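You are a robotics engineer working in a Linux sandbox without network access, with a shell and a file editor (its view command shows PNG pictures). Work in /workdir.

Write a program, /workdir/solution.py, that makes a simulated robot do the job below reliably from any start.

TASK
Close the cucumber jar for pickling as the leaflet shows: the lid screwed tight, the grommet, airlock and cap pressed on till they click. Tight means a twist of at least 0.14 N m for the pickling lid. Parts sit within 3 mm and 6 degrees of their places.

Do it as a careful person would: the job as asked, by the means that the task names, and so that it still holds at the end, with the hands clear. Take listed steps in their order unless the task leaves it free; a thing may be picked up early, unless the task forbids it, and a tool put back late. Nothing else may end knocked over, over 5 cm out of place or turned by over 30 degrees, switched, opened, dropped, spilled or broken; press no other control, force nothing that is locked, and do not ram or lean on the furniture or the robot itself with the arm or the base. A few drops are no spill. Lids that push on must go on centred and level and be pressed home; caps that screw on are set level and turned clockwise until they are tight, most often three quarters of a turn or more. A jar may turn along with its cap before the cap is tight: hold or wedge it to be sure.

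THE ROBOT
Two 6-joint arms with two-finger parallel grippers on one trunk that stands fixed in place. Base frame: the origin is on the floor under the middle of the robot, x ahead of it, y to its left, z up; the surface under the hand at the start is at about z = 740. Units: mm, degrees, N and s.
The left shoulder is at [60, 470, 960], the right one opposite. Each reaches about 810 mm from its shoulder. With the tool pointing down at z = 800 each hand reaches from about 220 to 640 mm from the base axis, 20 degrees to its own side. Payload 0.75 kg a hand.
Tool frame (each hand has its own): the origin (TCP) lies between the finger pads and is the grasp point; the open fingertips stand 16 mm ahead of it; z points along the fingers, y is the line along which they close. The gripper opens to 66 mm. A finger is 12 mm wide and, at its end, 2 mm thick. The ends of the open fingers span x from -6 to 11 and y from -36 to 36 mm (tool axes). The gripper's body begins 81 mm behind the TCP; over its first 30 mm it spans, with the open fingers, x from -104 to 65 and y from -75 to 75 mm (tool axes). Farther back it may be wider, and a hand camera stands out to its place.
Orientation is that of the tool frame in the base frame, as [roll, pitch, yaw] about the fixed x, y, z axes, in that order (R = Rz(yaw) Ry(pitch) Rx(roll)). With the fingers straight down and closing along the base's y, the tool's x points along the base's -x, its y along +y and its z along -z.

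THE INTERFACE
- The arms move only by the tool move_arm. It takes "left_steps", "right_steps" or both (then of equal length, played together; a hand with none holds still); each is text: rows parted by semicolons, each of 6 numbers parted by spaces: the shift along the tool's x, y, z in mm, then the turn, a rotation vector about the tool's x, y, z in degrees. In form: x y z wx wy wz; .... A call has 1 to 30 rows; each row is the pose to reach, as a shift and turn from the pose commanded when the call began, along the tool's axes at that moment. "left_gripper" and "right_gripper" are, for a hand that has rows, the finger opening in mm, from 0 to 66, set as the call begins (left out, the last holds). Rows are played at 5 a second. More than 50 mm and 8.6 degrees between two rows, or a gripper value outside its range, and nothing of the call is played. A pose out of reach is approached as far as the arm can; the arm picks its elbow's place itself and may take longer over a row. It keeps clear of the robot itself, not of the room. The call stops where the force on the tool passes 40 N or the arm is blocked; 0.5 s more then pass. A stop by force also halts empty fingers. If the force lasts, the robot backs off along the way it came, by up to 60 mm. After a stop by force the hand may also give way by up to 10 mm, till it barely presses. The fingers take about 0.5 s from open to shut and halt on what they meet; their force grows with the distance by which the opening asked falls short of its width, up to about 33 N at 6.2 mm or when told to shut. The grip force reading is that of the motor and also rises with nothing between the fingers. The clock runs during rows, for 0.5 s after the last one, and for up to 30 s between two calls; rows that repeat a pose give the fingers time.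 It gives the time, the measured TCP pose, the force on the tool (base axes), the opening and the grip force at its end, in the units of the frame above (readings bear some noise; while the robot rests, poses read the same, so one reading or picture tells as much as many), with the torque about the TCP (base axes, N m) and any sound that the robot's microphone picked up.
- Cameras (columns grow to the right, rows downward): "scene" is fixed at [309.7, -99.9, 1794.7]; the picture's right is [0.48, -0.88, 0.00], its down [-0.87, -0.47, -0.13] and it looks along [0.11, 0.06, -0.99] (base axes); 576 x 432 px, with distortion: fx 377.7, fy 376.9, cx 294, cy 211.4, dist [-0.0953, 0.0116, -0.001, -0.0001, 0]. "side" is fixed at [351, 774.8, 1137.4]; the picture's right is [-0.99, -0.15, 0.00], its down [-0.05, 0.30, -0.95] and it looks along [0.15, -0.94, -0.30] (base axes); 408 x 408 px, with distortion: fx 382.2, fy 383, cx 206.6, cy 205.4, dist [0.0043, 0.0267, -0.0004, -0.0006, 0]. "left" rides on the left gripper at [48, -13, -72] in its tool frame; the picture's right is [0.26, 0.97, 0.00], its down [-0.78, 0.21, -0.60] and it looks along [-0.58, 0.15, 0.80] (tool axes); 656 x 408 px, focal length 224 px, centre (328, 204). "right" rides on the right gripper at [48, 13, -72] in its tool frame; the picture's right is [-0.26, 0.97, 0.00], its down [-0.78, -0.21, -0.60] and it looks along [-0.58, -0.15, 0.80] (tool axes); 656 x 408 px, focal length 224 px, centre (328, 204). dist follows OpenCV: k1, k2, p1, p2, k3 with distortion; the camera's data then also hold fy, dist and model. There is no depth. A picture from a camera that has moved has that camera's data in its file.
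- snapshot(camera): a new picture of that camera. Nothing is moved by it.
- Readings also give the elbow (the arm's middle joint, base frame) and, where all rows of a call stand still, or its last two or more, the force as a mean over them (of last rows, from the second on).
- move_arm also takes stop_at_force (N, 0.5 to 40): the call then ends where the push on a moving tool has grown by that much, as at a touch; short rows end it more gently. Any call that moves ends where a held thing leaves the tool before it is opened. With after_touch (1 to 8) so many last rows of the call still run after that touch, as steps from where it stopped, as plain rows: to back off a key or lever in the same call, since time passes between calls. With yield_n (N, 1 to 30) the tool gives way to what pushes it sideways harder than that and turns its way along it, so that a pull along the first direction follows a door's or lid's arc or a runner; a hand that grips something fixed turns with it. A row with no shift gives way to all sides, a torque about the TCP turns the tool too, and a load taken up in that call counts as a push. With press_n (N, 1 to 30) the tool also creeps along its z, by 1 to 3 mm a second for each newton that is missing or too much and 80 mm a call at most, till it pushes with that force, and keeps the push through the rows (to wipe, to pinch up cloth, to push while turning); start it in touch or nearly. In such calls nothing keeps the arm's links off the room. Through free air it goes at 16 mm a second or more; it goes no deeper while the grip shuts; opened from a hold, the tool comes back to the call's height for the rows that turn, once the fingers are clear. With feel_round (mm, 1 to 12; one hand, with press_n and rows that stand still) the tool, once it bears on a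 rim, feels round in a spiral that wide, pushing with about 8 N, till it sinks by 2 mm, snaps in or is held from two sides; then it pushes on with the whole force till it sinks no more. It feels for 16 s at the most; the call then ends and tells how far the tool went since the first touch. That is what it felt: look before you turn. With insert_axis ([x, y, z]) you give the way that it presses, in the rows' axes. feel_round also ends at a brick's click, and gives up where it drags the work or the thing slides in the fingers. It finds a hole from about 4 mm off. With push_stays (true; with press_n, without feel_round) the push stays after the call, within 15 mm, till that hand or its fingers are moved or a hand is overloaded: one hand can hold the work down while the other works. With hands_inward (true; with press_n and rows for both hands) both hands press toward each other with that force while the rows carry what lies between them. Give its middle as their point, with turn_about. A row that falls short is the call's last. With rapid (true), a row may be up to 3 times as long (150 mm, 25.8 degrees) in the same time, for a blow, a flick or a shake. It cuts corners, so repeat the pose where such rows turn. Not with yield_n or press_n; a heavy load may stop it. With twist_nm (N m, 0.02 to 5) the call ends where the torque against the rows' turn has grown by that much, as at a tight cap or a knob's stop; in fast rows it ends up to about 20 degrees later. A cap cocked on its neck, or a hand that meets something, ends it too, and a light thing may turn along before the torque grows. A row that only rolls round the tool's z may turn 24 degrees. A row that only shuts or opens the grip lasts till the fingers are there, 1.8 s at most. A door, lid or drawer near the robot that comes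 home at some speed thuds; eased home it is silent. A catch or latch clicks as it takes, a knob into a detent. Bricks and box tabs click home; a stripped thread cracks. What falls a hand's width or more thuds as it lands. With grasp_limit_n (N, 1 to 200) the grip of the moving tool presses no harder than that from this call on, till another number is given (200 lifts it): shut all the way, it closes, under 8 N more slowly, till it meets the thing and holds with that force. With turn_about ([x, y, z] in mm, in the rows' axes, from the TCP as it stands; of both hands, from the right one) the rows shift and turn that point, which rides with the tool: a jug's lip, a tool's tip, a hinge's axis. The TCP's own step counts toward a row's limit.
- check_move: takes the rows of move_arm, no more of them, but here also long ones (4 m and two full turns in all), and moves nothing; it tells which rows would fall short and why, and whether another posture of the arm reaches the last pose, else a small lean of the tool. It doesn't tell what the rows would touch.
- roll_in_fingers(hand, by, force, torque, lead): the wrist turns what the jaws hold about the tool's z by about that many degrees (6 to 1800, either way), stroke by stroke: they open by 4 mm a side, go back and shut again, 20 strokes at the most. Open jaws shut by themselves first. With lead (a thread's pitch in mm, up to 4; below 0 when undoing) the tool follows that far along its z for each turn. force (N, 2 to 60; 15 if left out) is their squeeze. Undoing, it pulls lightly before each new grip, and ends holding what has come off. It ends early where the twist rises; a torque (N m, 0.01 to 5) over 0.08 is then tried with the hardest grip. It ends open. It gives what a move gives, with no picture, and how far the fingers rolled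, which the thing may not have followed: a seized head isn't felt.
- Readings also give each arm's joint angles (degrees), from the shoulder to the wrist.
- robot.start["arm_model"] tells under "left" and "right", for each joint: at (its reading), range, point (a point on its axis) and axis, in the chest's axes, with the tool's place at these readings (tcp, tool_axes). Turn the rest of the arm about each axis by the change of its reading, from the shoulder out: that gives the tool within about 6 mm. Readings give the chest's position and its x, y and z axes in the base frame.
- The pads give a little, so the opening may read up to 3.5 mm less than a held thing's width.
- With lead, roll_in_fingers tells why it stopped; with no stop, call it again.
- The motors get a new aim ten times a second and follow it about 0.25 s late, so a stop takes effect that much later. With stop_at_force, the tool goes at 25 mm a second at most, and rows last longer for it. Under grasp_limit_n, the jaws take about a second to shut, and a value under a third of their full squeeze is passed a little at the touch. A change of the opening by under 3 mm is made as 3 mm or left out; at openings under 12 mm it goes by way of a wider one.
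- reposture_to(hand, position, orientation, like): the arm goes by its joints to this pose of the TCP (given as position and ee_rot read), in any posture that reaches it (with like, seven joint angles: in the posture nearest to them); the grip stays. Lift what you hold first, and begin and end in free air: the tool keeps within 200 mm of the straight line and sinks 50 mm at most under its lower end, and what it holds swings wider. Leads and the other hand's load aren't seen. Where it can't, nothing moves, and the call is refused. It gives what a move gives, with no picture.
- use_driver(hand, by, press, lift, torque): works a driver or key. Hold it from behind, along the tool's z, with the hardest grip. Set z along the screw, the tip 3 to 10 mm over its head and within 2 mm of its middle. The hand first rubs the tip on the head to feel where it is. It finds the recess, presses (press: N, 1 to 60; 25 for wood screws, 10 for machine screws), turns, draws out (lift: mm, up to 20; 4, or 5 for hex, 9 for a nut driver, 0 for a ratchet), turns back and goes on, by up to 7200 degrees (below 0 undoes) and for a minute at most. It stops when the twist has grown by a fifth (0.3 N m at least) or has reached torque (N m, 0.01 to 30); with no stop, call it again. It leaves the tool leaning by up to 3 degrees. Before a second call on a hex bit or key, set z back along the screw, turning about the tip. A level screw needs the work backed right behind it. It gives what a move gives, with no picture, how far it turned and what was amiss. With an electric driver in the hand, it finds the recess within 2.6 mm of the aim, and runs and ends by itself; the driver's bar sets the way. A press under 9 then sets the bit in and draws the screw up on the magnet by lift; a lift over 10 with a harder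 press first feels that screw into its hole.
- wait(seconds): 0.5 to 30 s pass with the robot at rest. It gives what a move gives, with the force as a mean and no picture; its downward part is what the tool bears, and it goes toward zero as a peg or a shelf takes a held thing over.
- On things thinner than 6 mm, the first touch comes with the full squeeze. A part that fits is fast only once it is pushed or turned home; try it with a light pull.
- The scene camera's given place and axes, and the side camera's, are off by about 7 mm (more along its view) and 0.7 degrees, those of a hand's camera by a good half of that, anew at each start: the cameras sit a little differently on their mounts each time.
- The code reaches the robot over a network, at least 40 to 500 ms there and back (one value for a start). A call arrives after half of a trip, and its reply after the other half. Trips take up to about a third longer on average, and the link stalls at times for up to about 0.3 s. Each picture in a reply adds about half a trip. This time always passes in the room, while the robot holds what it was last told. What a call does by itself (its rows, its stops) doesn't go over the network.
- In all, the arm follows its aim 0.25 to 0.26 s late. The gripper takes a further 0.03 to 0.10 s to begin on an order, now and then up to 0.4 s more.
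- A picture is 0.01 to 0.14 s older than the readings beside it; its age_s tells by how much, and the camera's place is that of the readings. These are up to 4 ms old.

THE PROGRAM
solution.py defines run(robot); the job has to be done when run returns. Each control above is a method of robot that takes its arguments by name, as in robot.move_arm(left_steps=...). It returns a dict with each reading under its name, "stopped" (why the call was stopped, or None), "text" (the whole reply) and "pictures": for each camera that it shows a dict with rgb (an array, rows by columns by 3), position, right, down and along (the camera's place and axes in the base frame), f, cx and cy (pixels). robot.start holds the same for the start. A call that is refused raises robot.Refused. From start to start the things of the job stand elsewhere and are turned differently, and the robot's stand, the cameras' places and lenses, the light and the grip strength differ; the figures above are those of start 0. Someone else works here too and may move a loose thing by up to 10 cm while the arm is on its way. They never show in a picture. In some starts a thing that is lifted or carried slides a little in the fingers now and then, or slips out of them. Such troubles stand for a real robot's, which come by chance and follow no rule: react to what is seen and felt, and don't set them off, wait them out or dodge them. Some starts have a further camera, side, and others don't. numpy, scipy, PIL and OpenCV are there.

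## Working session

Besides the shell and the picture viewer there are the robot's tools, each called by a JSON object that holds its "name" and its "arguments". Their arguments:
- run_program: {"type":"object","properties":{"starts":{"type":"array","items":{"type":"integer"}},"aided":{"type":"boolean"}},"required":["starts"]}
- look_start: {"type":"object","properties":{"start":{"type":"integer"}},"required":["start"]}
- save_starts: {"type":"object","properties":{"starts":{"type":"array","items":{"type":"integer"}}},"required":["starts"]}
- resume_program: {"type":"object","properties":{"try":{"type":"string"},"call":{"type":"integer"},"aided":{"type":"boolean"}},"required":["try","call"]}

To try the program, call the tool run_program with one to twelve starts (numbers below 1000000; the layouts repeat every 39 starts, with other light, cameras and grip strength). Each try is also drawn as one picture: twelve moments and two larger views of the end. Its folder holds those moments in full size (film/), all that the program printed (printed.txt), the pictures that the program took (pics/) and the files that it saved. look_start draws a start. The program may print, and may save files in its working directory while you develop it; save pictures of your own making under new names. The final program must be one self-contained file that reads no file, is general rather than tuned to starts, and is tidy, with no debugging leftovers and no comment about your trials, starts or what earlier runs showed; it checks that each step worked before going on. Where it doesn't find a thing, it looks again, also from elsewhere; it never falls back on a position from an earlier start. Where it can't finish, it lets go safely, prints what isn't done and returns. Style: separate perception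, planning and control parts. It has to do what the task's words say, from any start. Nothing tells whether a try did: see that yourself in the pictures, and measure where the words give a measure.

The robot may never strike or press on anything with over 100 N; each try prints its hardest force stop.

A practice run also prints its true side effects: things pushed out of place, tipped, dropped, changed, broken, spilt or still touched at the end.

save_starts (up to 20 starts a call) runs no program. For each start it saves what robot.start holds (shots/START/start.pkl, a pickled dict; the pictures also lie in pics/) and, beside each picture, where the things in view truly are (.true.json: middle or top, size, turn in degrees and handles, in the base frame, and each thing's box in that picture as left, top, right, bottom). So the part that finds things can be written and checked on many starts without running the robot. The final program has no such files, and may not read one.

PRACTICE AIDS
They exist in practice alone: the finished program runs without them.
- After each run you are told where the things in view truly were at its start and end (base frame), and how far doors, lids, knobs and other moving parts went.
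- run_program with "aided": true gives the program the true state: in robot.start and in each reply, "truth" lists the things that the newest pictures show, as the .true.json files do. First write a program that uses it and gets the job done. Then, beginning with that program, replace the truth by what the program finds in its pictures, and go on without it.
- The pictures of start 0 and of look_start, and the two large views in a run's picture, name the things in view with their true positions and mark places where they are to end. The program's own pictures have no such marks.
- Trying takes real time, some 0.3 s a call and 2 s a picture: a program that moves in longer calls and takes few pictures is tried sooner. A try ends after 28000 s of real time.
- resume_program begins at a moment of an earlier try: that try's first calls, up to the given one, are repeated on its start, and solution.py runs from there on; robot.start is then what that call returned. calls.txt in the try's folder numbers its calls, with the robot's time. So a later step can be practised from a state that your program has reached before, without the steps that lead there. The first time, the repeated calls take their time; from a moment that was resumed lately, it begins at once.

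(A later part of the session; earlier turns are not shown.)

```bash
cd /workdir && cat dev/src/30_planning.py
```

```text
# =============================================================================================
# Planning: grasps, clearances and routes
# =============================================================================================

@dataclass(frozen=True)
class Grip:
    """Where a part is taken: the radius and middle height of that zone, and how hard."""
    radius: float
    height: float
    floor: float = 0.0         # the fingertips stay above this height of the part
    force: float = 0.0
    margin: float = 0.0        # gap between each open finger and the part

    @property
    def opening(self):
        return 2 * (self.radius + self.margin)


# The usual grip of each part comes first; further ones are for tight places.
GRIPS = {PRESS: [Grip(6.7, 28, 17, 25, 6)],
         WEIGHT: [Grip(14.7, 26, 16, 30, 4)],
         LID: [Grip(20.5, 28, 20, 60, 7)],
         GROMMET: [Grip(12.9, 13.5, 9.8, 2.5, 6)],
         AIRLOCK: [Grip(16.5, 70, 50, 30, 8), Grip(16.5, 70, 50, 30, 3.5),
                   Grip(16.5, 82, 62, 30, 3.5), Grip(16.5, 52, 36, 30, 3.5)],
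         FLOAT: [Grip(11.5, 35, 30, 10, 4)],
         CAP: [Grip(20.0, 8, 3, 10, 6)]}
# Where the fingertips bear on the parts that are pressed home.
TOUCHES = {GROMMET: Grip(7.5, GROMMET.height), AIRLOCK: Grip(14.5, AIRLOCK.height),
           CAP: Grip(3.0, CAP.height)}
FINGERTIP_X, FINGERTIP_Z = 2.5, 18.0
WIDE_OPEN = 66.0
HOVER = 55.0
CLEARANCE = 6.0
RELAY_COST = 4.0
TILTS = np.r_[np.arange(-48.0, 49, 6), np.arange(54.0, 127, 9), np.arange(-126.0, -53, 9)]
HEADING_STEP = 5.0
HEADINGS = np.arange(0.0, 360, HEADING_STEP)

# Balls (x, y, z, radius) that cover a finger, y outward from its pad, and the rest of the hand.
FINGER_BALLS = np.array([[0, 1.5, 16, 2], [6, 1.5, 16, 2], [-3, 3.5, 4, 4], [8, 3.5, 4, 4],
                         [-6, 6.5, -9, 6.5], [8, 6.5, -9, 6.5], [-8, 12, -25, 11],
                         [10, 12, -25, 11], [0, 18, -45, 22], [0, 22, -68, 24]])
HAND_BALLS = np.array([[0, -53, -99, 29], [0, -18, -100, 27], [0, 18, -100, 27],
                       [0, 53, -99, 29], [0, 0, -130, 36], [0, 0, -158, 46], [0, 0, -197, 38],
                       [54, 0, -82, 28], [40, 0, -115, 25], [-48, 0, -128, 30],
                       [-76, 0, -130, 34], [-88, -12, -121, 25], [-88, 12, -121, 25]])
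# Balls round the forearm's two links: how far behind the wrist, how far to the side, radius.
FORELINK_BALLS = np.array([[25, 0, 33], [52, 0, 32], [85, 0, 32], [60, 20, 29], [80, 20, 29],
                           [98, 20, 29]])
HINDLINK_BALLS = np.array([[120, 0, 33], [150, -12, 29], [150, 12, 29], [180, -18, 29],
                           [180, 18, 29], [215, -26, 29], [215, 26, 29]])
STAND_FRONT, STAND_TOP, ARM_BASE_RADIUS, ARM_BASE_TOP = 178.0, 838.0, 75.0, 1010.0
LEAFLET_HEIGHT, LEAFLET_DEPTH, LEAFLET_LEAN = 268.0, 200.0, np.radians(28.0)
FIELD_MARGIN = 80


@cache
def nearness_field(shape):
    """FIELD_MARGIN less the distance from the part, over radius and height in half mm."""
    size = 2 * int(shape.height + 2 * FIELD_MARGIN), 2 * int(shape.radius + FIELD_MARGIN)
    outside = np.ones(size, np.uint8)
    corners = 2 * (np.array(shape.profile) + [0, FIELD_MARGIN])
    cv2.fillPoly(outside, [np.round(corners).astype(np.int32)], 0)
    return np.maximum(FIELD_MARGIN - cv2.distanceTransform(outside, cv2.DIST_L2, 5) / 2, 0)


def distance_to(thing, points):
    offset = points - thing.foot
    height = offset @ thing.axis
    radius = np.sqrt(np.maximum(np.sum(offset**2, axis=-1) - height**2, 0))
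    cells = 2 * np.stack([radius, height + FIELD_MARGIN], axis=-1)
    return FIELD_MARGIN - sample(nearness_field(thing.shape), cells)


def distance_to_leaflet(leaflet, points):
    axes = np.column_stack([leaflet.away, np.cross(UP, leaflet.away), UP])
    depth, across, height = np.moveaxis((points - leaflet.foot) @ axes, -1, 0)
    return np.maximum.reduce([height * np.sin(LEAFLET_LEAN) - depth * np.cos(LEAFLET_LEAN),
                              height - LEAFLET_HEIGHT, np.abs(across) - leaflet.half_width,
                              depth - LEAFLET_DEPTH])


def distance_to_fixtures(points):
    """The distance from the robot's own stand, from the table's far corners and from its back."""
    x, y, z = np.moveaxis(points, -1, 0)
    return np.minimum.reduce([
        np.hypot(np.maximum(x - STAND_FRONT, 0), np.maximum(z - STAND_TOP, 0)),
        np.maximum(np.hypot(x - 60, np.abs(y) - 470) - ARM_BASE_RADIUS, z - ARM_BASE_TOP),
        np.maximum.reduce([740 - x, 380 - np.abs(y), z - 960]), 860 - x])


def tilted_axis(tilt):
    """A part's axis in the tool frame when the fingers lean by tilt against it."""
    return -about(1, tilt)[:, 2]


def held_pose(shape, grip, tilt):
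    """The part in the tool frame when it is gripped with this tilt."""
    axis = tilted_axis(tilt)
    room = grip.height - grip.floor - 5 * abs(axis[0])
    depth = np.clip(room / -axis[2], 2.5, 10) if abs(tilt) < 50 else min(grip.radius, 9)
    return Thing(shape, np.array([FINGERTIP_X, 0, FINGERTIP_Z - depth]) - grip.height * axis, axis)


def pressed_pose(shape, tilt):
    """The part in the tool frame when the fingertips touch its top with this tilt."""
    axis = tilted_axis(tilt)
    tips = FINGER_EDGES[1:3] * [1, 0, 1]
    shares = np.exp(-tips @ axis)
    return Thing(shape, shares @ tips / shares.sum() - shape.height * axis, axis)


@dataclass(frozen=True)
class Stance:
    """A way to have a part at the fingers: arm, grip, the part in the tool frame, heading."""
    side: str
    grip: Grip
    held: Thing
    heading: float = 0.0
    cost: float = np.inf

    @property
    def pinch(self):
        """The point of the tool that lies on the part's axis, between the fingers."""
        return self.held.at(self.grip.height)

    def tool(self, thing):
        axes = frame_along(thing.axis) @ about(2, self.heading) @ frame_along(self.held.axis).T
        return thing.foot - axes @ self.held.foot, axes

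    def charged(self, cost):
        return replace(self, cost=self.cost + cost)


def costs_of(stances):
    return np.array([stance.cost for stance in stances])


def awkwardness(q):
    """A cost of postures that grows near the limits, the stretched arm and the straight wrist."""
    spare = np.minimum.reduce([np.min(q - JOINT_MIN, axis=-1), np.min(JOINT_MAX - q, axis=-1),
                               q[..., 2] - 17, q[..., 4] - 7])
    cost = ((q[..., 3] / 70)**2 + (q[..., 5] / 110)**2 + (np.maximum(50 - q[..., 2], 0) / 20)**2
            + (np.maximum(35 - q[..., 4], 0) / 18)**2 + 3 * np.maximum(7 - spare, 0))
    return np.where(spare > 0.5, cost, np.inf)


def tightness(gap):
    """A cost of narrow gaps."""
    cost = 4 / np.maximum(gap - 4, 1) + 5 * np.maximum(CLEARANCE - gap, 0)
    return np.where(gap > 0.5, cost, np.inf)


class Planner:
    """Finds stances, ways to bring a part to the jar, routes and places to look from."""

    def __init__(self, world):
        self.world, self.rig = world, world.rig
        self.shunned = []          # arms and their joint angles at which a step has failed

    def clearance(self, side, q, opening, load=None, close=(), things=None):
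        """The least gap between arm, hand or load and the room at each set of joint angles.

        The fingers may come nearer to the table and to the shapes in close than to the rest.
        """
        elbow, wrist, tcp, axes = self.rig.chain(side, q)
        fingers = both_fingers(FINGER_BALLS[:, :3], opening).reshape(-1, 3)
        carried = load.hull(10).reshape(-1, 3) if load else np.zeros((0, 3))
        local = np.vstack([fingers, HAND_BALLS[:, :3], carried])
        back = unit(elbow - wrist)
        points = [tcp[:, None] + local @ np.swapaxes(axes, 1, 2)]
        for balls, pointer in ((FORELINK_BALLS, SIDES[side] * axes[..., 2]), (HINDLINK_BALLS, UP)):
            ways = np.stack([back, unit(np.cross(pointer, back))], axis=1)
            points.append(wrist[:, None] + balls[:, :2] @ ways)
        points = np.concatenate(points, axis=1)
        radii = np.r_[FINGER_BALLS[:, 3], FINGER_BALLS[:, 3], HAND_BALLS[:, 3],
                      np.zeros(len(carried)), FORELINK_BALLS[:, 2], HINDLINK_BALLS[:, 2]]
        grace = 5.5 * (np.arange(len(radii)) < len(fingers))
        gaps = [points[..., 2] - TABLE_Z + grace, distance_to_fixtures(points)]
        if self.world.leaflet:
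            gaps.append(distance_to_leaflet(self.world.leaflet, points))
        for thing in self.world.others() if things is None else things:
            gaps.append(distance_to(thing, points) + grace * (thing.shape in close))
        return np.min(np.minimum.reduce(gaps) - radii, axis=1)

    def joints(self, stance, thing, rise=0.0):
        tcp, axes = stance.tool(thing)
        return self.rig.joints(stance.side, tcp + np.multiply.outer(rise, UP), axes)

    def heading_costs(self, stance, thing, rise):
        """For each heading, the cost of coming straight down on the thing from rise above it."""
        stance = replace(stance, heading=HEADINGS)
        levels = [self.joints(stance, thing, share * rise) for share in (0, 0.25, 0.6, 1)]
        costs = np.max([awkwardness(q) for q in levels], axis=0)
        costs[np.any(np.abs(levels[0] - levels[-1]) > 40, axis=1)] = np.inf
        usable = np.isfinite(costs)
        if usable.any():
            things = self.world.others(thing.shape) + [thing]
            close = [thing.shape] + (self.world.stack if thing.foot[2] > TABLE_Z + 100 else [])
            gaps = self.clearance(stance.side, np.vstack([q[usable] for q in levels]),
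                                  stance.grip.opening, None, close, things)
            costs[usable] += tightness(gaps.reshape(len(levels), -1).min(axis=0))
            for side, q in self.shunned:
                apart = np.abs(levels[0][usable] - q).max(axis=1)
                costs[usable] += 2.5 * (side == stance.side) * np.exp(-(apart / 20)**2)
        return costs

    def headed(self, stance, thing, rise=HOVER):
        """The stance with its best heading on the thing; its cost is infinite if it has none."""
        costs = self.heading_costs(stance, thing, rise)
        return replace(stance, heading=HEADINGS[np.argmin(costs)], cost=costs.min())

    def stances(self, thing, grips, rise=HOVER):
        """The best stance on the thing for each arm, grip and tilt."""
        lean = angle_between(thing.axis, UP)
        stances = []
        for side, grip, tilt in product(SIDES, grips, TILTS):
            stance = Stance(side, grip, held_pose(thing.shape, grip, tilt))
            slant = abs(abs(tilt) - lean)
            if slant <= (95 if thing.shape is AIRLOCK else 50):
                stance = self.headed(stance, thing, rise)
            stances.append(stance.charged((slant / 30)**2 + (grip is not grips[0])))
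        return stances

    def pressing(self, thing, side):
        """The stance to press on a part's top with the fingertips, of this arm if it suits."""
        stances = [self.headed(Stance(arm, TOUCHES[thing.shape], pressed_pose(thing.shape, tilt)),
                               thing, 40).charged((tilt / 12)**2 + 3 * (arm != side))
                   for arm, tilt in product(SIDES, TILTS[np.abs(TILTS) < 50])]
        if not np.isfinite(costs_of(stances).min()):
            raise Trouble(f"neither arm can press on the {thing.shape.name}")
        return stances[np.argmin(costs_of(stances))]

    def stroke(self, lid, side):
        """The stance to begin a clockwise stroke on the lid with, and the angle that it allows."""
        grip, options = GRIPS[LID][0], []
        for arm, tilt in product(SIDES, TILTS[np.abs(TILTS) < 50]):
            stance = Stance(arm, grip, held_pose(LID, grip, tilt), HEADINGS)
            costs, q = self.heading_costs(stance, lid, 25), self.joints(stance, lid)
            smooth = np.abs(q - np.roll(q, 1, axis=0)).max(axis=1) < 2.5 * HEADING_STEP
            smooth &= np.roll(costs, 1) < 9
            for start in np.flatnonzero(costs < 9):
                steps = np.argmin(np.r_[smooth[start - np.arange(int(160 / HEADING_STEP))], False])
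                span = steps * HEADING_STEP
                if span >= 30:
                    mean = costs[start - np.arange(steps + 1)].mean()
                    cost = 300 / span + (tilt / 20)**2 + 0.5 * mean + (arm != side)
                    options.append((replace(stance, heading=HEADINGS[start], cost=cost), span))
        if not options:
            raise Trouble("neither arm can turn the lid")
        return min(options, key=lambda option: option[0].cost)

    def free_spots(self, shape, count):
        """Places on the table, spread out and clear of everything, to set a part down at."""
        grid = np.array(list(product(np.arange(330.0, 580, 20), np.arange(-300.0, 301, 20))))
        room = np.min([np.linalg.norm(grid - thing.middle[:2], axis=1)
                       - (70 if thing.shape in (JAR, AIRLOCK) else thing.shape.radius + 10)
                       for thing in self.world.others(shape)], axis=0)
        leaflet = self.world.leaflet
        if leaflet:
            room = np.minimum(room, (leaflet.foot[:2] - grid) @ leaflet.away[:2] - 10)
        room -= max(shape.radius, shape.height / 2)
        merit = np.minimum(room, 40) - 0.15 * np.linalg.norm(grid - [330, 0], axis=1)
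        merit[room < 8] = -np.inf
        spots = []
        while len(spots) < count and np.isfinite(merit.max()):
            spots.append(grid[np.argmax(merit)])
            merit[np.linalg.norm(grid - spots[-1], axis=1) < 55] = -np.inf
        return spots

    def rests(self, shape, lying=False):
        """Poses in which a part can be left on the table to be taken again in another way."""
        axes = [] if shape is AIRLOCK else [UP]
        if shape is AIRLOCK or lying:
            axes += level_axes(6, lying_lean(shape))
        spots = self.free_spots(shape, 8 if len(axes) == 1 else 4)
        return [resting(shape, spot, axis) for spot, axis in product(spots, axes)]

    def cheapest_way(self, thing, goal, rise, grips):
        """The cost of bringing a part to its goal, the first stance, and where that leg ends."""
        picks, finish = self.stances(thing, grips), costs_of(self.stances(goal, grips, rise))
        direct = costs_of(picks) + finish
        if direct.min() < RELAY_COST + 2 * finish.min():
            return direct.min(), picks[np.argmin(direct)], goal
        rests = self.rests(thing.shape, lying=thing.axis[2] < -0.5)
        table = np.array([finish] + [costs_of(self.stances(rest, grips)) for rest in rests])
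        onward = np.r_[0.0, np.full(len(rests), np.inf)]
        for _ in range(2):
            best = np.min(table + onward[:, None], axis=0)
            onward[1:] = RELAY_COST + np.min(table[1:] + best, axis=1)
        total = costs_of(picks) + table + onward[:, None]
        rest, pick = np.unravel_index(np.argmin(total), total.shape)
        return total.min(), picks[pick], ([goal] + rests)[rest]

    def first_leg(self, thing, goal, rise):
        """The stance to take a part with and where to bring it: the goal, or a rest on the way."""
        grips = GRIPS[thing.shape]
        cost, stance, end = self.cheapest_way(thing, goal, rise, grips[:1])
        if cost > 20 and len(grips) > 1:
            cost, stance, end = self.cheapest_way(thing, goal, rise, grips)
        if not np.isfinite(cost):
            raise Trouble(f"no grasp brings the {thing.shape.name} to the jar")
        return stance, end

    def route(self, side, start, end, opening, load=None):
        """Joint angles to pass through on a clear way from start to end."""
        def raised(q):
            vias = [q + [0, -lift, fold, 0, (lift - fold) * np.cos(np.radians(q[3])), 0]
                    for lift in (9, 20, 34) for fold in (0, lift, 2 * lift)]
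            for via in vias:
                via[4] = np.clip(via[4], 15, 118)
            return [q] + [via for via in vias if np.isfinite(awkwardness(via))]

        if not np.isfinite(end).all():
            raise Trouble("a pose is out of reach")
        ends = self.clearance(side, np.array([start, end]), opening, load)
        paths = [np.array([start, a, b, end]) for a, b in product(raised(start), raised(end))]
        paths.sort(key=lambda path: np.abs(np.diff(path, axis=0)).max(axis=1).sum())
        best, best_spare = None, -12.0
        for path in paths:
            q = np.vstack([np.linspace(a, b, int(np.abs(b - a).max() / 2) + 2)
                           for a, b in zip(path, path[1:])])
            tcp = self.rig.tool(side, q)[0]
            wanted = [gap - 2 + 0.15 * np.linalg.norm(tcp - tcp[i], axis=1)
                      for gap, i in zip(ends, (0, -1))]
            gaps = self.clearance(side, q, opening, load)
            spare = np.min(gaps - np.minimum(np.minimum(*wanted), 24))
            if spare >= 0:
                return list(path[1:])
            if spare > best_spare and gaps.min() > min(ends.min() - 1, 3):
                best, best_spare = list(path[1:]), spare
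        if best is None:
            raise Trouble("there is no clear way for the arm")
        return best

    def over(self, side, point, load):
        """The cost and the joint angles of having a hand at a point in free air, looking down."""
        heading, tilt = np.array(list(product(HEADINGS, np.arange(-12.0, 61, 12)))).T
        q = self.rig.joints(side, point, hand_axes(heading, tilt))
        costs = awkwardness(q) + (tilt / 30)**2
        usable = np.isfinite(costs)
        if usable.any():
            costs[usable] += tightness(self.clearance(side, q[usable], WIDE_OPEN, load) - 8)
        return costs.min(), q[np.argmin(costs)]

    def outlook(self, view, q, target, opening, load=None, slant=35.0):
        """Joint angles near q from which a hand's camera sees the target, at most at this slant.

        The view is any of that camera; it tells the lens and what the fingers and load hide.
        """
        side, view = view.camera, copy(view)
        view.q, view.opening = q, opening
        tcp, axes = self.rig.tool(side, q)
        free = self.rig.aim(view).free_of([load.carried(tcp, axes)] if load else [])
        free = cv2.erode(free, np.ones((9, 9)), borderValue=0)
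        shape = target.shape
        marks = target.points(shape.radius, shape.height * np.array([[0.75], [1]]),
                              np.arange(0, 6.2, 0.4)).reshape(-1, 3)
        across = np.arange(-150.0, 151, 20 if slant < 20 else 25)
        places = tcp + np.array(list(product(across, across, (0.0, 30.0, 70.0))))
        options, costs = [], []
        for swing, nod in product((0, -25, 25), (0, 13, 26, -13)):
            turned = about(2, swing) @ axes @ about(1, nod)
            seen = sample(free, view.project(tcp + (marks - places[:, None]) @ turned @ axes.T))
            rays = places + turned @ self.rig.mount(side)[0] - target.at(shape.height)
            options.append(self.rig.joints(side, places, turned))
            costs.append(np.linalg.norm(places - tcp, axis=1) / 250 + abs(swing) / 120
                         + abs(nod) / 80 + 3 * np.maximum(0.85 - seen.mean(axis=1), 0)
                         + np.maximum(angle_between(rays, UP) - slant, 0) / 30)
        options, costs = np.vstack(options), np.concatenate(costs)
        costs += 0.05 * awkwardness(options) + (np.abs(options - q).max(axis=1) > 50)
        best = [i for i in np.argsort(costs)[:600] if np.isfinite(costs[i])]
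        gaps = self.clearance(side, np.vstack([q, options[best]]), opening, load)
        clear = options[best][gaps[1:] > min(gaps[0] - 1, 18)]
        return clear[0] if len(clear) else q
```

```bash
cd /workdir && cat dev/src/40_control.py dev/src/25_world.py
```

```text
# =============================================================================================
# Control: moving the soft arms
# =============================================================================================

JOINT_STIFFNESS = np.array([1.4, 4.4, 4.1, 1.5, 2.0, 1.0])         # N m per degree
JOINT_FRICTION = np.array([0.22, 0.68, 0.38, 0.06, 0.06, 0.22])    # in degrees of command
ROW_SHIFT, ROW_TURN, MOST_ROWS = 45.0, 8.0, 30


def gravity_lead(q):
    """How far the command has to lead the joints to bear the arm's weight."""
    upper, fore = np.sin(np.radians([q[1] + 11.0, q[1] + q[2]]))
    return np.array([0.0, -1.15 * upper - 0.45 * fore, -0.35 * fore, 0.0, -0.25, 0.0])


def push_lead(side, q, push, point):
    """How far the command has to lead for a point of the tool to push straight down."""
    return -push * np.degrees(arm_jacobian(side, q, point)[2]) / 1000 / JOINT_STIFFNESS


def row_lengths(side, path):
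    """How many rows of the greatest length it takes from each point of a joint path to the next."""
    _, _, tcp, axes = arm_chain(side, path)
    shift = np.linalg.norm(np.diff(tcp, axis=0), axis=1)
    swing = np.linalg.norm(rotvec_of(axes[1:] @ np.swapaxes(axes[:-1], 1, 2)), axis=1)
    return np.maximum(shift / ROW_SHIFT, swing / ROW_TURN) + 1e-9


def interpolated(path, marks, at):
    """The joint angles at some marks, of a path whose points have the given marks."""
    return np.column_stack([np.interp(at, marks, joint) for joint in np.transpose(path)])


def in_reach(path):
    if not np.isfinite(path).all():
        raise Trouble("a pose is out of reach")


class Arm:
    """One arm's readings, and the joint angles that it is thought to be commanded to."""

    def __init__(self, side, reply):
        self.side = side
        self.read(reply)
        _, _, tcp, axes = arm_chain(side, self.q)
        self.mount = (reply["pictures"][side]["position"] - tcp) @ axes
        self.bias = np.zeros(6)    # the lead that is needed beyond gravity_lead
        self.restart()

    def restart(self):
        """At the start and after a stop, the arm is commanded to stay where it is."""
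        self.command = self.holding(self.q)
        self.drag = np.zeros(6)    # how far each joint's friction is taken up, from -1 to 1

    def read(self, reply):
        axes = Rotation.from_euler("xyz", reply[self.side + "_ee_rot"], degrees=True).as_matrix()
        self.q = arm_joints(self.side, np.array(reply[self.side + "_position"], float), axes)
        self.opening = reply[self.side + "_grip_width"]
        self.squeeze = reply[self.side + "_grip_force"]
        self.force = np.array(reply.get(self.side + "_mean force", reply[self.side + "_ft_force"]))
        self.torque = np.array(reply[self.side + "_torque"], float)

    def read_view(self, view):
        """A picture brings no readings, but its camera's given pose tells the joint angles."""
        axes = view.given_axes @ hand_camera(self.side)[1].T
        self.q = arm_joints(self.side, view.given_place - axes @ self.mount, axes)
        view.q, view.opening = self.q, self.opening

    def holding(self, q):
        """The command under which the joints rest at q without any strain."""
        return q + gravity_lead(q) + self.bias

    def learn_bias(self):
        self.bias += 0.5 * (self.command - JOINT_FRICTION * self.drag - self.holding(self.q))

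    def steps(self, commands):
        """The rows that take the command through these joint angles; they then count as sent."""
        _, _, tcp, axes = arm_chain(self.side, np.vstack([self.command, commands]))
        rows = np.hstack([(tcp[1:] - tcp[0]) @ axes[0], rotvec_of(axes[0].T @ axes[1:])])
        for change in np.diff(np.vstack([self.command, commands]), axis=0):
            self.drag = np.clip(self.drag + change / JOINT_FRICTION, -1, 1)
        self.command = np.array(commands[-1])
        return "; ".join(" ".join(f"{value:.3f}" for value in row) for row in rows)

    def commands_along(self, path, push=0.0, point=(0.0, 0.0, 0.0)):
        """Commands for a joint path, led by what weight, friction and a push will hold back."""
        commands = []
        for before, q in zip([self.q, *path], path):
            lead = push_lead(self.side, q, push, point)
            way = np.tanh((q - before + np.clip(lead, -0.3, 0.3)) / 0.2)
            commands.append(self.holding(q) + lead + JOINT_FRICTION * way)
        return commands


class Body:
    """The robot's two arms, its cameras and its microphone."""

    def __init__(self, robot):
        self.robot = robot
        self.arms = {side: Arm(side, robot.start) for side in SIDES}
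        self.clicks = 0            # how many fits were heard to snap in and not to pop out again
        self.leaning = False       # whether an arm leant on something during the last move

    def listen(self, reply):
        heard = str(reply.get("heard"))
        self.clicks += heard.count("snap") + heard.count("click") - heard.count("pop")
        return reply

    def send(self, commands, opening=None, **options):
        """Plays joint commands, given for each arm that moves; tells why they stopped, if so."""
        paths = {side: in_reach([self.arms[side].command, *rows]) for side, rows in commands.items()}
        lengths = np.max([row_lengths(side, path) for side, path in paths.items()], axis=0)
        marks = np.concatenate([row + np.linspace(0, 1, int(length / 1.04) + 2)[1:]
                                for row, length in enumerate(lengths)])
        self.leaning = False
        for batch in np.array_split(marks, (len(marks) - 1) // MOST_ROWS + 1):
            for side, path in paths.items():
                rows = interpolated(path, np.arange(len(path)), batch)
                options[side + "_steps"] = self.arms[side].steps(rows)
                if opening is not None:
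                    options[side + "_gripper"] = float(opening)
            reply = self.listen(self.robot.move_arm(**options))
            self.leaning |= "leant on" in reply["text"]
            for arm in self.arms.values():
                arm.read(reply)
            if reply["stopped"]:
                for side in paths:
                    self.arms[side].restart()
                return reply["stopped"]
        return None

    def travel(self, paths, opening=None):
        """Moves one arm or both through free air along joint paths, easing into the end."""
        fine, marks = {}, {}
        for side, path in paths.items():
            corners = [self.arms[side].command, *self.arms[side].commands_along(in_reach(path))]
            fine[side] = np.vstack([np.linspace(a, b, 40) for a, b in zip(corners, corners[1:])])
            marks[side] = np.r_[0.0, np.cumsum(row_lengths(side, fine[side]))]
        length = max(0.3, *(each[-1] for each in marks.values()))
        rows = int(np.ceil(length + 0.6))
        shares = np.r_[np.linspace(0, 1 - min(0.25 / length, 0.4), rows + 1)[1:], 1.0]
        stopped = self.send({side: interpolated(fine[side], marks[side], shares * marks[side][-1])
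                             for side in paths}, opening)
        if stopped:
            raise Trouble(f"the arm did not get there: {stopped}")
        for side in paths:
            self.arms[side].learn_bias()

    def bear(self, side, path, push, point, **options):
        """Follows a fine joint path while a point of the tool pushes straight down."""
        arm = self.arms[side]
        commands = arm.commands_along(in_reach(path), push, point)
        return self.send({side: [(arm.command + commands[0]) / 2, *commands]}, **options)

    def relax(self, side):
        """Takes all strain off the joints where they stand."""
        arm = self.arms[side]
        self.send({side: np.linspace(arm.command, arm.holding(arm.q), 4)[1:]})

    def grip(self, side, opening, rows=2, **options):
        self.send({side: [self.arms[side].command] * rows}, opening, **options)

    def miss(self, side, goal, point):
        """How far a point of the tool is from where it would be at the goal's joint angles."""
        _, _, tcp, axes = arm_chain(side, in_reach([goal, self.arms[side].q]))
        return np.subtract(*(tcp + axes @ point))

    def nudge(self, side, goal, point, height_weight=0.7):
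        """Moves a point of the tool a short way to its goal, sparing joints that would reverse."""
        arm = self.arms[side]
        slope = arm_jacobian(side, arm.q, point)
        weights = np.array([2.0, 2.0, height_weight, 1.2, 1.2, 0.3])
        wanted = np.r_[self.miss(side, goal, point), slope[3:] @ (goal - arm.q)] * weights
        slope = slope * weights[:, None]
        options = []
        for used in product((0, 1), repeat=3):
            part = slope * np.r_[used, 1, 1, 1]
            change = np.linalg.solve(part.T @ part + 0.3 * np.eye(6), part.T @ wanted)
            slack = np.tanh(np.abs(change) / 0.03) * JOINT_FRICTION * (np.sign(change) - arm.drag)
            doubt = part * (0.25 * np.abs(slack) + 0.06)
            options.append((np.sum((wanted - part @ change)**2) + np.sum(doubt**2), change + slack))
        change = min(options, key=lambda option: option[0])[1]
        rows = int(np.linalg.norm(wanted[:3] / weights[:3]) / 8) + 1
        shares = np.r_[1:rows + 1, rows] / rows
        if stopped := self.send({side: arm.command + np.outer(shares, change)}):
            raise Trouble(f"the hand has met something: {stopped}")

    def picture(self, camera):
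        view = View(camera, self.listen(self.robot.snapshot(camera=camera))["pictures"][camera])
        if camera in SIDES:
            self.arms[camera].read_view(view)
        return view
@dataclass(frozen=True)
class Leaflet:
    """The leaflet's foot line on the table: its middle and the way that the sheet leans."""
    foot: np.ndarray
    away: np.ndarray
    half_width: float


def find_leaflet(view, things):
    grid = np.stack(np.meshgrid(np.arange(380.0, 900, 4), np.arange(-520.0, 520, 4), [TABLE_Z]),
                    axis=-1)[:, :, 0]
    white = sample(view.likeness(WHITE_COLOUR) * view.free_of(things), view.project(grid)) > 0.3
    white = cv2.morphologyEx(white.astype(np.uint8), cv2.MORPH_OPEN, np.ones((3, 3)))
    white = cv2.morphologyEx(white, cv2.MORPH_CLOSE, np.ones((5, 5)))
    count, labels, stats, _ = cv2.connectedComponentsWithStats(white)
    if count < 2 or stats[1:, cv2.CC_STAT_AREA].max() < 400:
        return None
    cells = grid[labels == 1 + np.argmax(stats[1:, cv2.CC_STAT_AREA])]

    def front(away):
        return cells[cells @ away < np.percentile(cells @ away, 0.3) + 20]

    away = max(about(2, np.arange(-40.0, 41))[:, :, 0], key=lambda way: len(front(way)))
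    across = np.cross(UP, away)
    low, high = np.percentile(front(away) @ across, [0, 100])
    foot = away * np.min(front(away) @ away) + across * (low + high) / 2 + TABLE_Z * UP
    return Leaflet(foot, away, max((high - low) / 2, 210.0))


class World:
    """Where the things are: those on the table, and the stack of parts in and on the jar."""

    GUIDES = (PRESS, WEIGHT, LID, FLOAT, CAP)

    def __init__(self):
        self.rig = Rig()
        self.things, self.marks, self.stack, self.leaflet = {}, {}, [JAR], None

    def others(self, *shapes):
        return [thing for shape, thing in self.things.items() if shape not in shapes]

    def put(self, thing):
        """Records a new pose; earlier sightings of the part no longer tell where it is."""
        self.things[thing.shape] = thing
        self.marks.pop(thing.shape, None)

    def remove(self, shape):
        self.things.pop(shape, None)
        self.marks.pop(shape, None)

    @property
    def anchor(self):
        """The part of the stack that shows best where the jar stands."""
        return next(shape for shape in (LID, WEIGHT, PRESS, JAR) if shape in self.stack)

    def move_stack(self, anchor):
        """Records a new pose of the anchor; the rest of the stack follows it over the table."""
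        shift = (anchor.foot - self.things[anchor.shape].foot) * LEVEL
        for shape in self.stack:
            self.put(anchor if shape is anchor.shape else self.things[shape].moved(shift))

    def calibrate(self, views):
        """Learns the rig's errors from the fingers and from the parts of the plainest colours.

        Tells whether enough of these parts were in sight.
        """
        rig = self.rig
        rig.forget()
        self.things, self.marks = {}, {}
        for camera in rig.values:
            own = [view for view in views if view.camera == camera]
            rig.wood[camera] = wood_tone(own)
            if camera in SIDES:
                rig.learn_mount(own)
        for view in views:
            rig.aim(view)
        for shape in self.GUIDES:
            found = [(view, *search_table([view], [resting(shape)])) for view in views]
            found = [each for each in found if each[2] > 0.45]
            if len(found) < 2:
                continue
            middles = np.array([thing.middle for _, thing, _ in found])
            votes = np.exp(-(np.linalg.norm(middles - middles[:, None], axis=2) / 80)**2)
            votes = max(votes * [score**2 for _, _, score in found], key=np.sum)
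            self.things[shape] = resting(shape, votes @ middles / votes.sum())
            self.marks[shape] = rig.add_landmark(self.things[shape].middle)
            for (view, thing, _), vote in zip(found, votes):
                if vote > 0.05:
                    rig.add_sighting(view, self.marks[shape], thing)
        if len(self.marks) < 3:
            return False
        self.adjust(views, (20, 8, 3))
        for doubt in (4.0, 1.5):
            rig.sightings = []
            for view in views:
                self.sight(view, self.marks, doubt)
            self.adjust(views)
        return True

    def adjust(self, views, scales=(2.5,)):
        self.rig.adjust(scales)
        for shape, mark in self.marks.items():
            thing = self.things[shape]
            self.things[shape] = thing.moved(self.rig.landmarks[mark] - thing.middle)
        for view in views:
            self.rig.aim(view)

    def over_jar(self, thing):
        return JAR in self.things and level_length(thing.middle - self.things[JAR].foot) < 45

    def cover(self, view, thing, held=None):
        """The things that may hide part of this one in a view."""
        def nearer(other):
            if self.over_jar(thing) and self.over_jar(other):
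                return order.index(other.shape) > order.index(thing.shape)
            return (np.linalg.norm((other.middle - view.place)[:2])
                    < np.linalg.norm((thing.middle - view.place)[:2]))

        order = (BLOCK, JAR) + PARTS
        cover = [other for other in self.others(thing.shape) if nearer(other)]
        return cover + ([held.carried(*self.rig.tool(view.camera, view.q))] if held else [])

    def fit(self, view, thing, spread, held=None):
        """The part's outline fitted in a view, or None if it is out of sight there."""
        cover = self.cover(view, thing, held)
        points, _, contour = outline(thing, view.place, 5)
        if np.mean(sample(view.free_of(cover), view.project(points[contour])[None])) < 0.25:
            return None
        return fit_outline(view, thing, spread, cover)

    def fit_either_way(self, views, thing, spread, trust=0.0):
        """Fits in the views that show the part, turned end for end if it lies so and fits better."""
        guesses = [(thing, trust)]
        if abs(thing.axis[2]) < 0.05:
            middle = 2 * skin(thing).mean(axis=0) - thing.middle
            guesses.append((resting(thing.shape, middle, -thing.axis), 0.0))
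        options = []
        for guess, merit in guesses:
            fits = {view: fit for view in views if (fit := self.fit(view, guess, spread))}
            merit += sum(fit.support**2 for fit in fits.values())
            if thing.shape is AIRLOCK:
                merit += sum(stem_contrast(view, fit.thing) for view, fit in fits.items())
            options.append((merit, list(fits.values())))
        return max(options, key=lambda option: option[0])[1]

    def sight(self, view, shapes, doubt):
        """Adds what a view shows of the landmarks to the calibration."""
        for shape in shapes:
            fit = self.fit(view, self.things[shape], spread_of(doubt, doubt))
            if fit and fit.good:
                self.rig.add_sighting(view, self.marks[shape], fit.thing, fit.information)

    def search(self, poses, views):
        """Looks all over the table for a part in one of these poses; gives it as found, or None."""
        shape = poses[0].shape
        taken = self.others(shape, *(self.stack if shape in self.stack else ()))
        thing, score = search_table(views, poses, taken)
        if score < 0.3:
            return None
        if shape is BLOCK:
            return thing
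        fits = self.fit_either_way(views, thing, spread_of(4, 0.5, 0, 8 * thing.lying))
        found = [fit.thing for fit in fits if fit.good]
        if not found:
            return None
        axis = unit(np.median([each.axis for each in found], axis=0))
        middle = np.r_[np.median([each.middle for each in found], axis=0)[:2], thing.middle[2]]
        return Thing(shape, middle - axis * shape.height / 2, axis)
```

```bash
cd /workdir && cat dev/src/10_geometry.py dev/src/15_parts.py
```

```text
"""Closes the cucumber jar for pickling: press, weight, lid, grommet, airlock, float, cap.

The file has five parts: geometry, perception, planning, control and the job itself.
Lengths are in mm, angles in degrees, forces in N and torques in N m.
"""
from contextlib import suppress
from copy import copy
from dataclasses import dataclass, field, replace
from functools import cache
from itertools import product

import cv2
import numpy as np
from scipy.linalg import block_diag
from scipy.spatial.transform import Rotation

# =============================================================================================
# Geometry: rotations, the arms and the parts
# =============================================================================================

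UP = np.array([0.0, 0.0, 1.0])
LEVEL = np.array([1.0, 1.0, 0.0])
SIDES = {"left": -1, "right": 1}
JOINT_MIN = np.array([-175.0, -104.0, 2.0, -175.0, -105.0, -175.0])
JOINT_MAX = np.array([175.0, 70.0, 178.0, 175.0, 126.0, 175.0])
UPPER_ARM = np.array([60.0, 0.0, 300.0])
FOREARM = 300.0
WRIST_TO_TCP = 199.7


class Trouble(Exception):
    """A step did not work out; the message says what was seen or felt."""


def unit(v):
    return v / np.maximum(np.linalg.norm(v, axis=-1, keepdims=True), 1e-9)


def level_length(v):
    return np.hypot(v[..., 0], v[..., 1])


def turn(rotvec):
    return Rotation.from_rotvec(rotvec, degrees=True).as_matrix()


def rotvec_of(matrix):
    return Rotation.from_matrix(matrix).as_rotvec(degrees=True)


def about(axis, angle):
    """Rotation matrices about the x (0), y (1) or z (2) axis, for one angle or many."""
    a = np.radians(angle)
    i, j = (axis + 1) % 3, (axis + 2) % 3
    m = np.zeros(np.shape(a) + (3, 3))
    m[..., axis, axis] = 1.0
    m[..., i, i] = m[..., j, j] = np.cos(a)
    m[..., j, i] = np.sin(a)
    m[..., i, j] = -np.sin(a)
    return m


def frame_along(axis):
    """A rotation whose z is the given axis."""
    z = unit(np.asarray(axis, float))
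    x = unit(np.cross([0.0, 1.0, 0.0] if abs(z[1]) < 0.9 else [1.0, 0.0, 0.0], z))
    return np.column_stack([x, np.cross(z, x), z])


def angle_between(a, b):
    return np.degrees(np.arccos(np.clip(np.sum(unit(a) * unit(b), axis=-1), -1, 1)))


def bearing(v):
    return np.degrees(np.arctan2(v[..., 1], v[..., 0]))


def hand_axes(heading, tilt):
    """Tool axes with a level closing line, the fingers leaning by tilt toward the heading."""
    return about(2, heading) @ about(1, 180.0 - np.asarray(tilt, float))


def shoulder(side):
    return np.array([60.0, -470.0 * SIDES[side], 960.0])


def arm_chain(side, q):
    """Elbow, wrist, TCP and tool axes at the joint angles q (one set or many)."""
    s = SIDES[side]
    axes = about(2, s * q[..., 0]) @ about(1, q[..., 1])
    elbow = shoulder(side) + axes @ UPPER_ARM
    axes = axes @ about(1, q[..., 2])
    wrist = elbow + FOREARM * axes[..., 2]
    axes = axes @ about(2, s * q[..., 3]) @ about(1, q[..., 4]) @ about(2, s * q[..., 5])
    return elbow, wrist, wrist + WRIST_TO_TCP * axes[..., 2], axes


def arm_joints(side, tcp, axes):
    """Joint angles, elbow up and wrist bent forward, for tool poses; NaN where out of reach."""
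    s = SIDES[side]
    wrist = tcp - WRIST_TO_TCP * axes[..., 2] - shoulder(side)
    upper = np.linalg.norm(UPPER_ARM)
    crank = np.degrees(np.arctan2(UPPER_ARM[0], UPPER_ARM[2]))
    cosine = (np.sum(wrist**2, axis=-1) - upper**2 - FOREARM**2) / (2 * upper * FOREARM)
    bend = np.arccos(np.where(np.abs(cosine) <= 1, cosine, np.nan))
    lean = np.arctan2(np.hypot(wrist[..., 0], wrist[..., 1]), wrist[..., 2])
    lean = lean - np.arctan2(FOREARM * np.sin(bend), upper + FOREARM * np.cos(bend))
    waist, lift, elbow = bearing(wrist), np.degrees(lean) - crank, np.degrees(bend) + crank
    m = np.swapaxes(about(2, waist) @ about(1, lift + elbow), -1, -2) @ axes
    roll = np.degrees(np.arctan2(m[..., 1, 2], m[..., 0, 2]))
    pitch = np.degrees(np.arccos(np.clip(m[..., 2, 2], -1, 1)))
    spin = np.degrees(np.arctan2(m[..., 2, 1], -m[..., 2, 0]))
    return np.stack([s * waist, lift, elbow, s * roll, pitch, s * spin], axis=-1)


def arm_jacobian(side, q, point=(0.0, 0.0, 0.0)):
    """Shift (mm) of a point of the tool and turn (degrees) of the tool, per degree of each joint."""
    _, _, tcp, axes = arm_chain(side, q + np.vstack([np.zeros(6), 1e-3 * np.eye(6)]))
    places = tcp + axes @ np.asarray(point, float)
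    return 1e3 * np.hstack([places[1:] - places[0], rotvec_of(axes[1:] @ axes[0].T)]).T

TABLE_Z = 740.0


@dataclass(frozen=True)
class Shape:
    """A round part: its section as (radius, height) corners, and the range of its colour.

    The colour is given against the table's wood, as lowest and highest values of
    log(red / green), log(blue / green) and log(green). Rings are further circles that show
    as edges; of a clear part only they and the flanks do. Haze is how broad its contour looks.
    """
    name: str
    profile: tuple
    colour: tuple
    rings: tuple = ()
    clear: bool = False
    haze: float = 0.0

    @property
    def radius(self):
        return max(r for r, _ in self.profile)

    @property
    def height(self):
        return max(z for _, z in self.profile)


WOOD_COLOUR = ((-0.15, -0.2, -1.0), (0.15, 0.24, 0.5))
WHITE_COLOUR = ((-0.42, 0.26, 0.25), (-0.2, 0.55, 1.2))
JAR = Shape("jar", ((0, 0), (47, 0), (47, 125), (41.5, 148), (41.5, 165), (38, 165),
                    (38, 121), (0, 121)),
            ((-0.55, -0.25, -0.9), (-0.22, 0.24, 0.25)),
            rings=((38, 165), (41.5, 165), (43.5, 126.5)), clear=True)
PRESS = Shape("press", ((0, 0), (36, 0), (36, 3), (6.7, 3), (6.7, 36), (5, 38.5), (0, 38.5)),
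              ((-1.4, -0.45, -1.0), (-0.58, 0.22, 0.7)))
WEIGHT = Shape("weight", ((7.3, 0), (34, 0), (34, 13.3), (14.7, 13.3), (14.7, 33.7), (7.3, 33.7)),
               ((-0.9, 0.35, -0.8), (-0.45, 0.7, 0.9)))
LID = Shape("lid", ((8.1, 0), (46.4, 0), (46.4, 17.2), (20.5, 17.2), (20.5, 35.5), (8.1, 35.5)),
            ((-0.42, 0.26, 0.1), (-0.2, 0.55, 1.2)))
GROMMET = Shape("grommet", ((5.2, 0), (7.5, 0), (7.5, 8.6), (12.9, 8.6), (12.9, 15.6), (11.9, 16.8),
                            (5.2, 16.8)),
                ((-0.45, 0.2, -2.6), (-0.05, 0.65, -0.6)))
AIRLOCK = Shape("airlock", ((0, 0), (3.2, 0), (4.2, 2), (4.2, 17.5), (16.5, 30.5), (16.5, 92.3),
                            (14.5, 92.3), (14.5, 31.5), (0, 31.5)),
                ((-0.42, 0.22, -0.4), (-0.15, 0.52, 0.42)),
                rings=((16.8, 59.6), (16.8, 60.9)), haze=1.0)
FLOAT = Shape("float", ((0, 0), (11.5, 0), (11.5, 39.4), (9.5, 41.6), (0, 41.6)),
              ((-0.4, -1.8, -0.7), (0.1, -0.32, 1.0)))
CAP = Shape("cap", ((0, 0), (20, 0), (20, 10.5), (18.8, 12), (0, 12)),
            ((0.22, 0.1, -1.3), (1.3, 0.6, 0.6)))
BLOCK = Shape("block", ((0, 0), (45, 0), (45, 28), (0, 28)),     # a cylinder round its corners
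              ((-0.27, -0.03, 0.3), (-0.08, 0.2, 0.9)))
PARTS = (PRESS, WEIGHT, LID, GROMMET, AIRLOCK, FLOAT, CAP)


@dataclass(frozen=True)
class Thing:
    """A part in a pose: the middle of its underside and the direction of its axis."""
    shape: Shape
    foot: np.ndarray
    axis: np.ndarray = field(default_factory=UP.copy)

    def at(self, height):
        return self.foot + height * self.axis

    @property
    def middle(self):
        return self.at(self.shape.height / 2)

    @property
    def lying(self):
        return abs(self.axis[2]) < 0.95

    def moved(self, shift):
        return replace(self, foot=self.foot + shift)

    def carried(self, place, axes):
        """This thing, given in a frame with that place and those axes, in the outer frame."""
        return Thing(self.shape, place + axes @ self.foot, axes @ self.axis)

    def seen_from(self, place, axes):
        return self.carried(-place @ axes, axes.T)

    def points(self, radius, height, angle):
        local = np.stack(np.broadcast_arrays(radius * np.cos(angle), radius * np.sin(angle),
                                             height), axis=-1)
        return self.foot + local @ frame_along(self.axis).T

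    def hull(self, count=12):
        """Points round each corner of the section."""
        radius, height = np.array(self.shape.profile, float).T[:, :, None]
        return self.points(radius, height, np.linspace(0, 2 * np.pi, count, endpoint=False))


def level_axes(count, lean=90.0):
    return list(about(2, np.arange(count) * 360.0 / count) @ about(1, lean)[:, 2])


def resting(shape, xy=(0.0, 0.0), axis=UP):
    """The part on the table, its middle over xy."""
    thing = Thing(shape, -axis * shape.height / 2, axis)
    return thing.moved(np.r_[xy[0], xy[1], TABLE_Z - thing.hull(72)[..., 2].min()])


def lying_lean(shape):
    """The angle from upright at which a part comes to rest on its side."""
    hull = cv2.convexHull(np.float32(shape.profile), clockwise=False)[:, 0]
    runs = np.roll(hull, -1, axis=0) - hull
    outward, upward = runs[np.argmax(runs[:, 1])]
    return 90 - np.degrees(np.arctan2(outward, upward))
```

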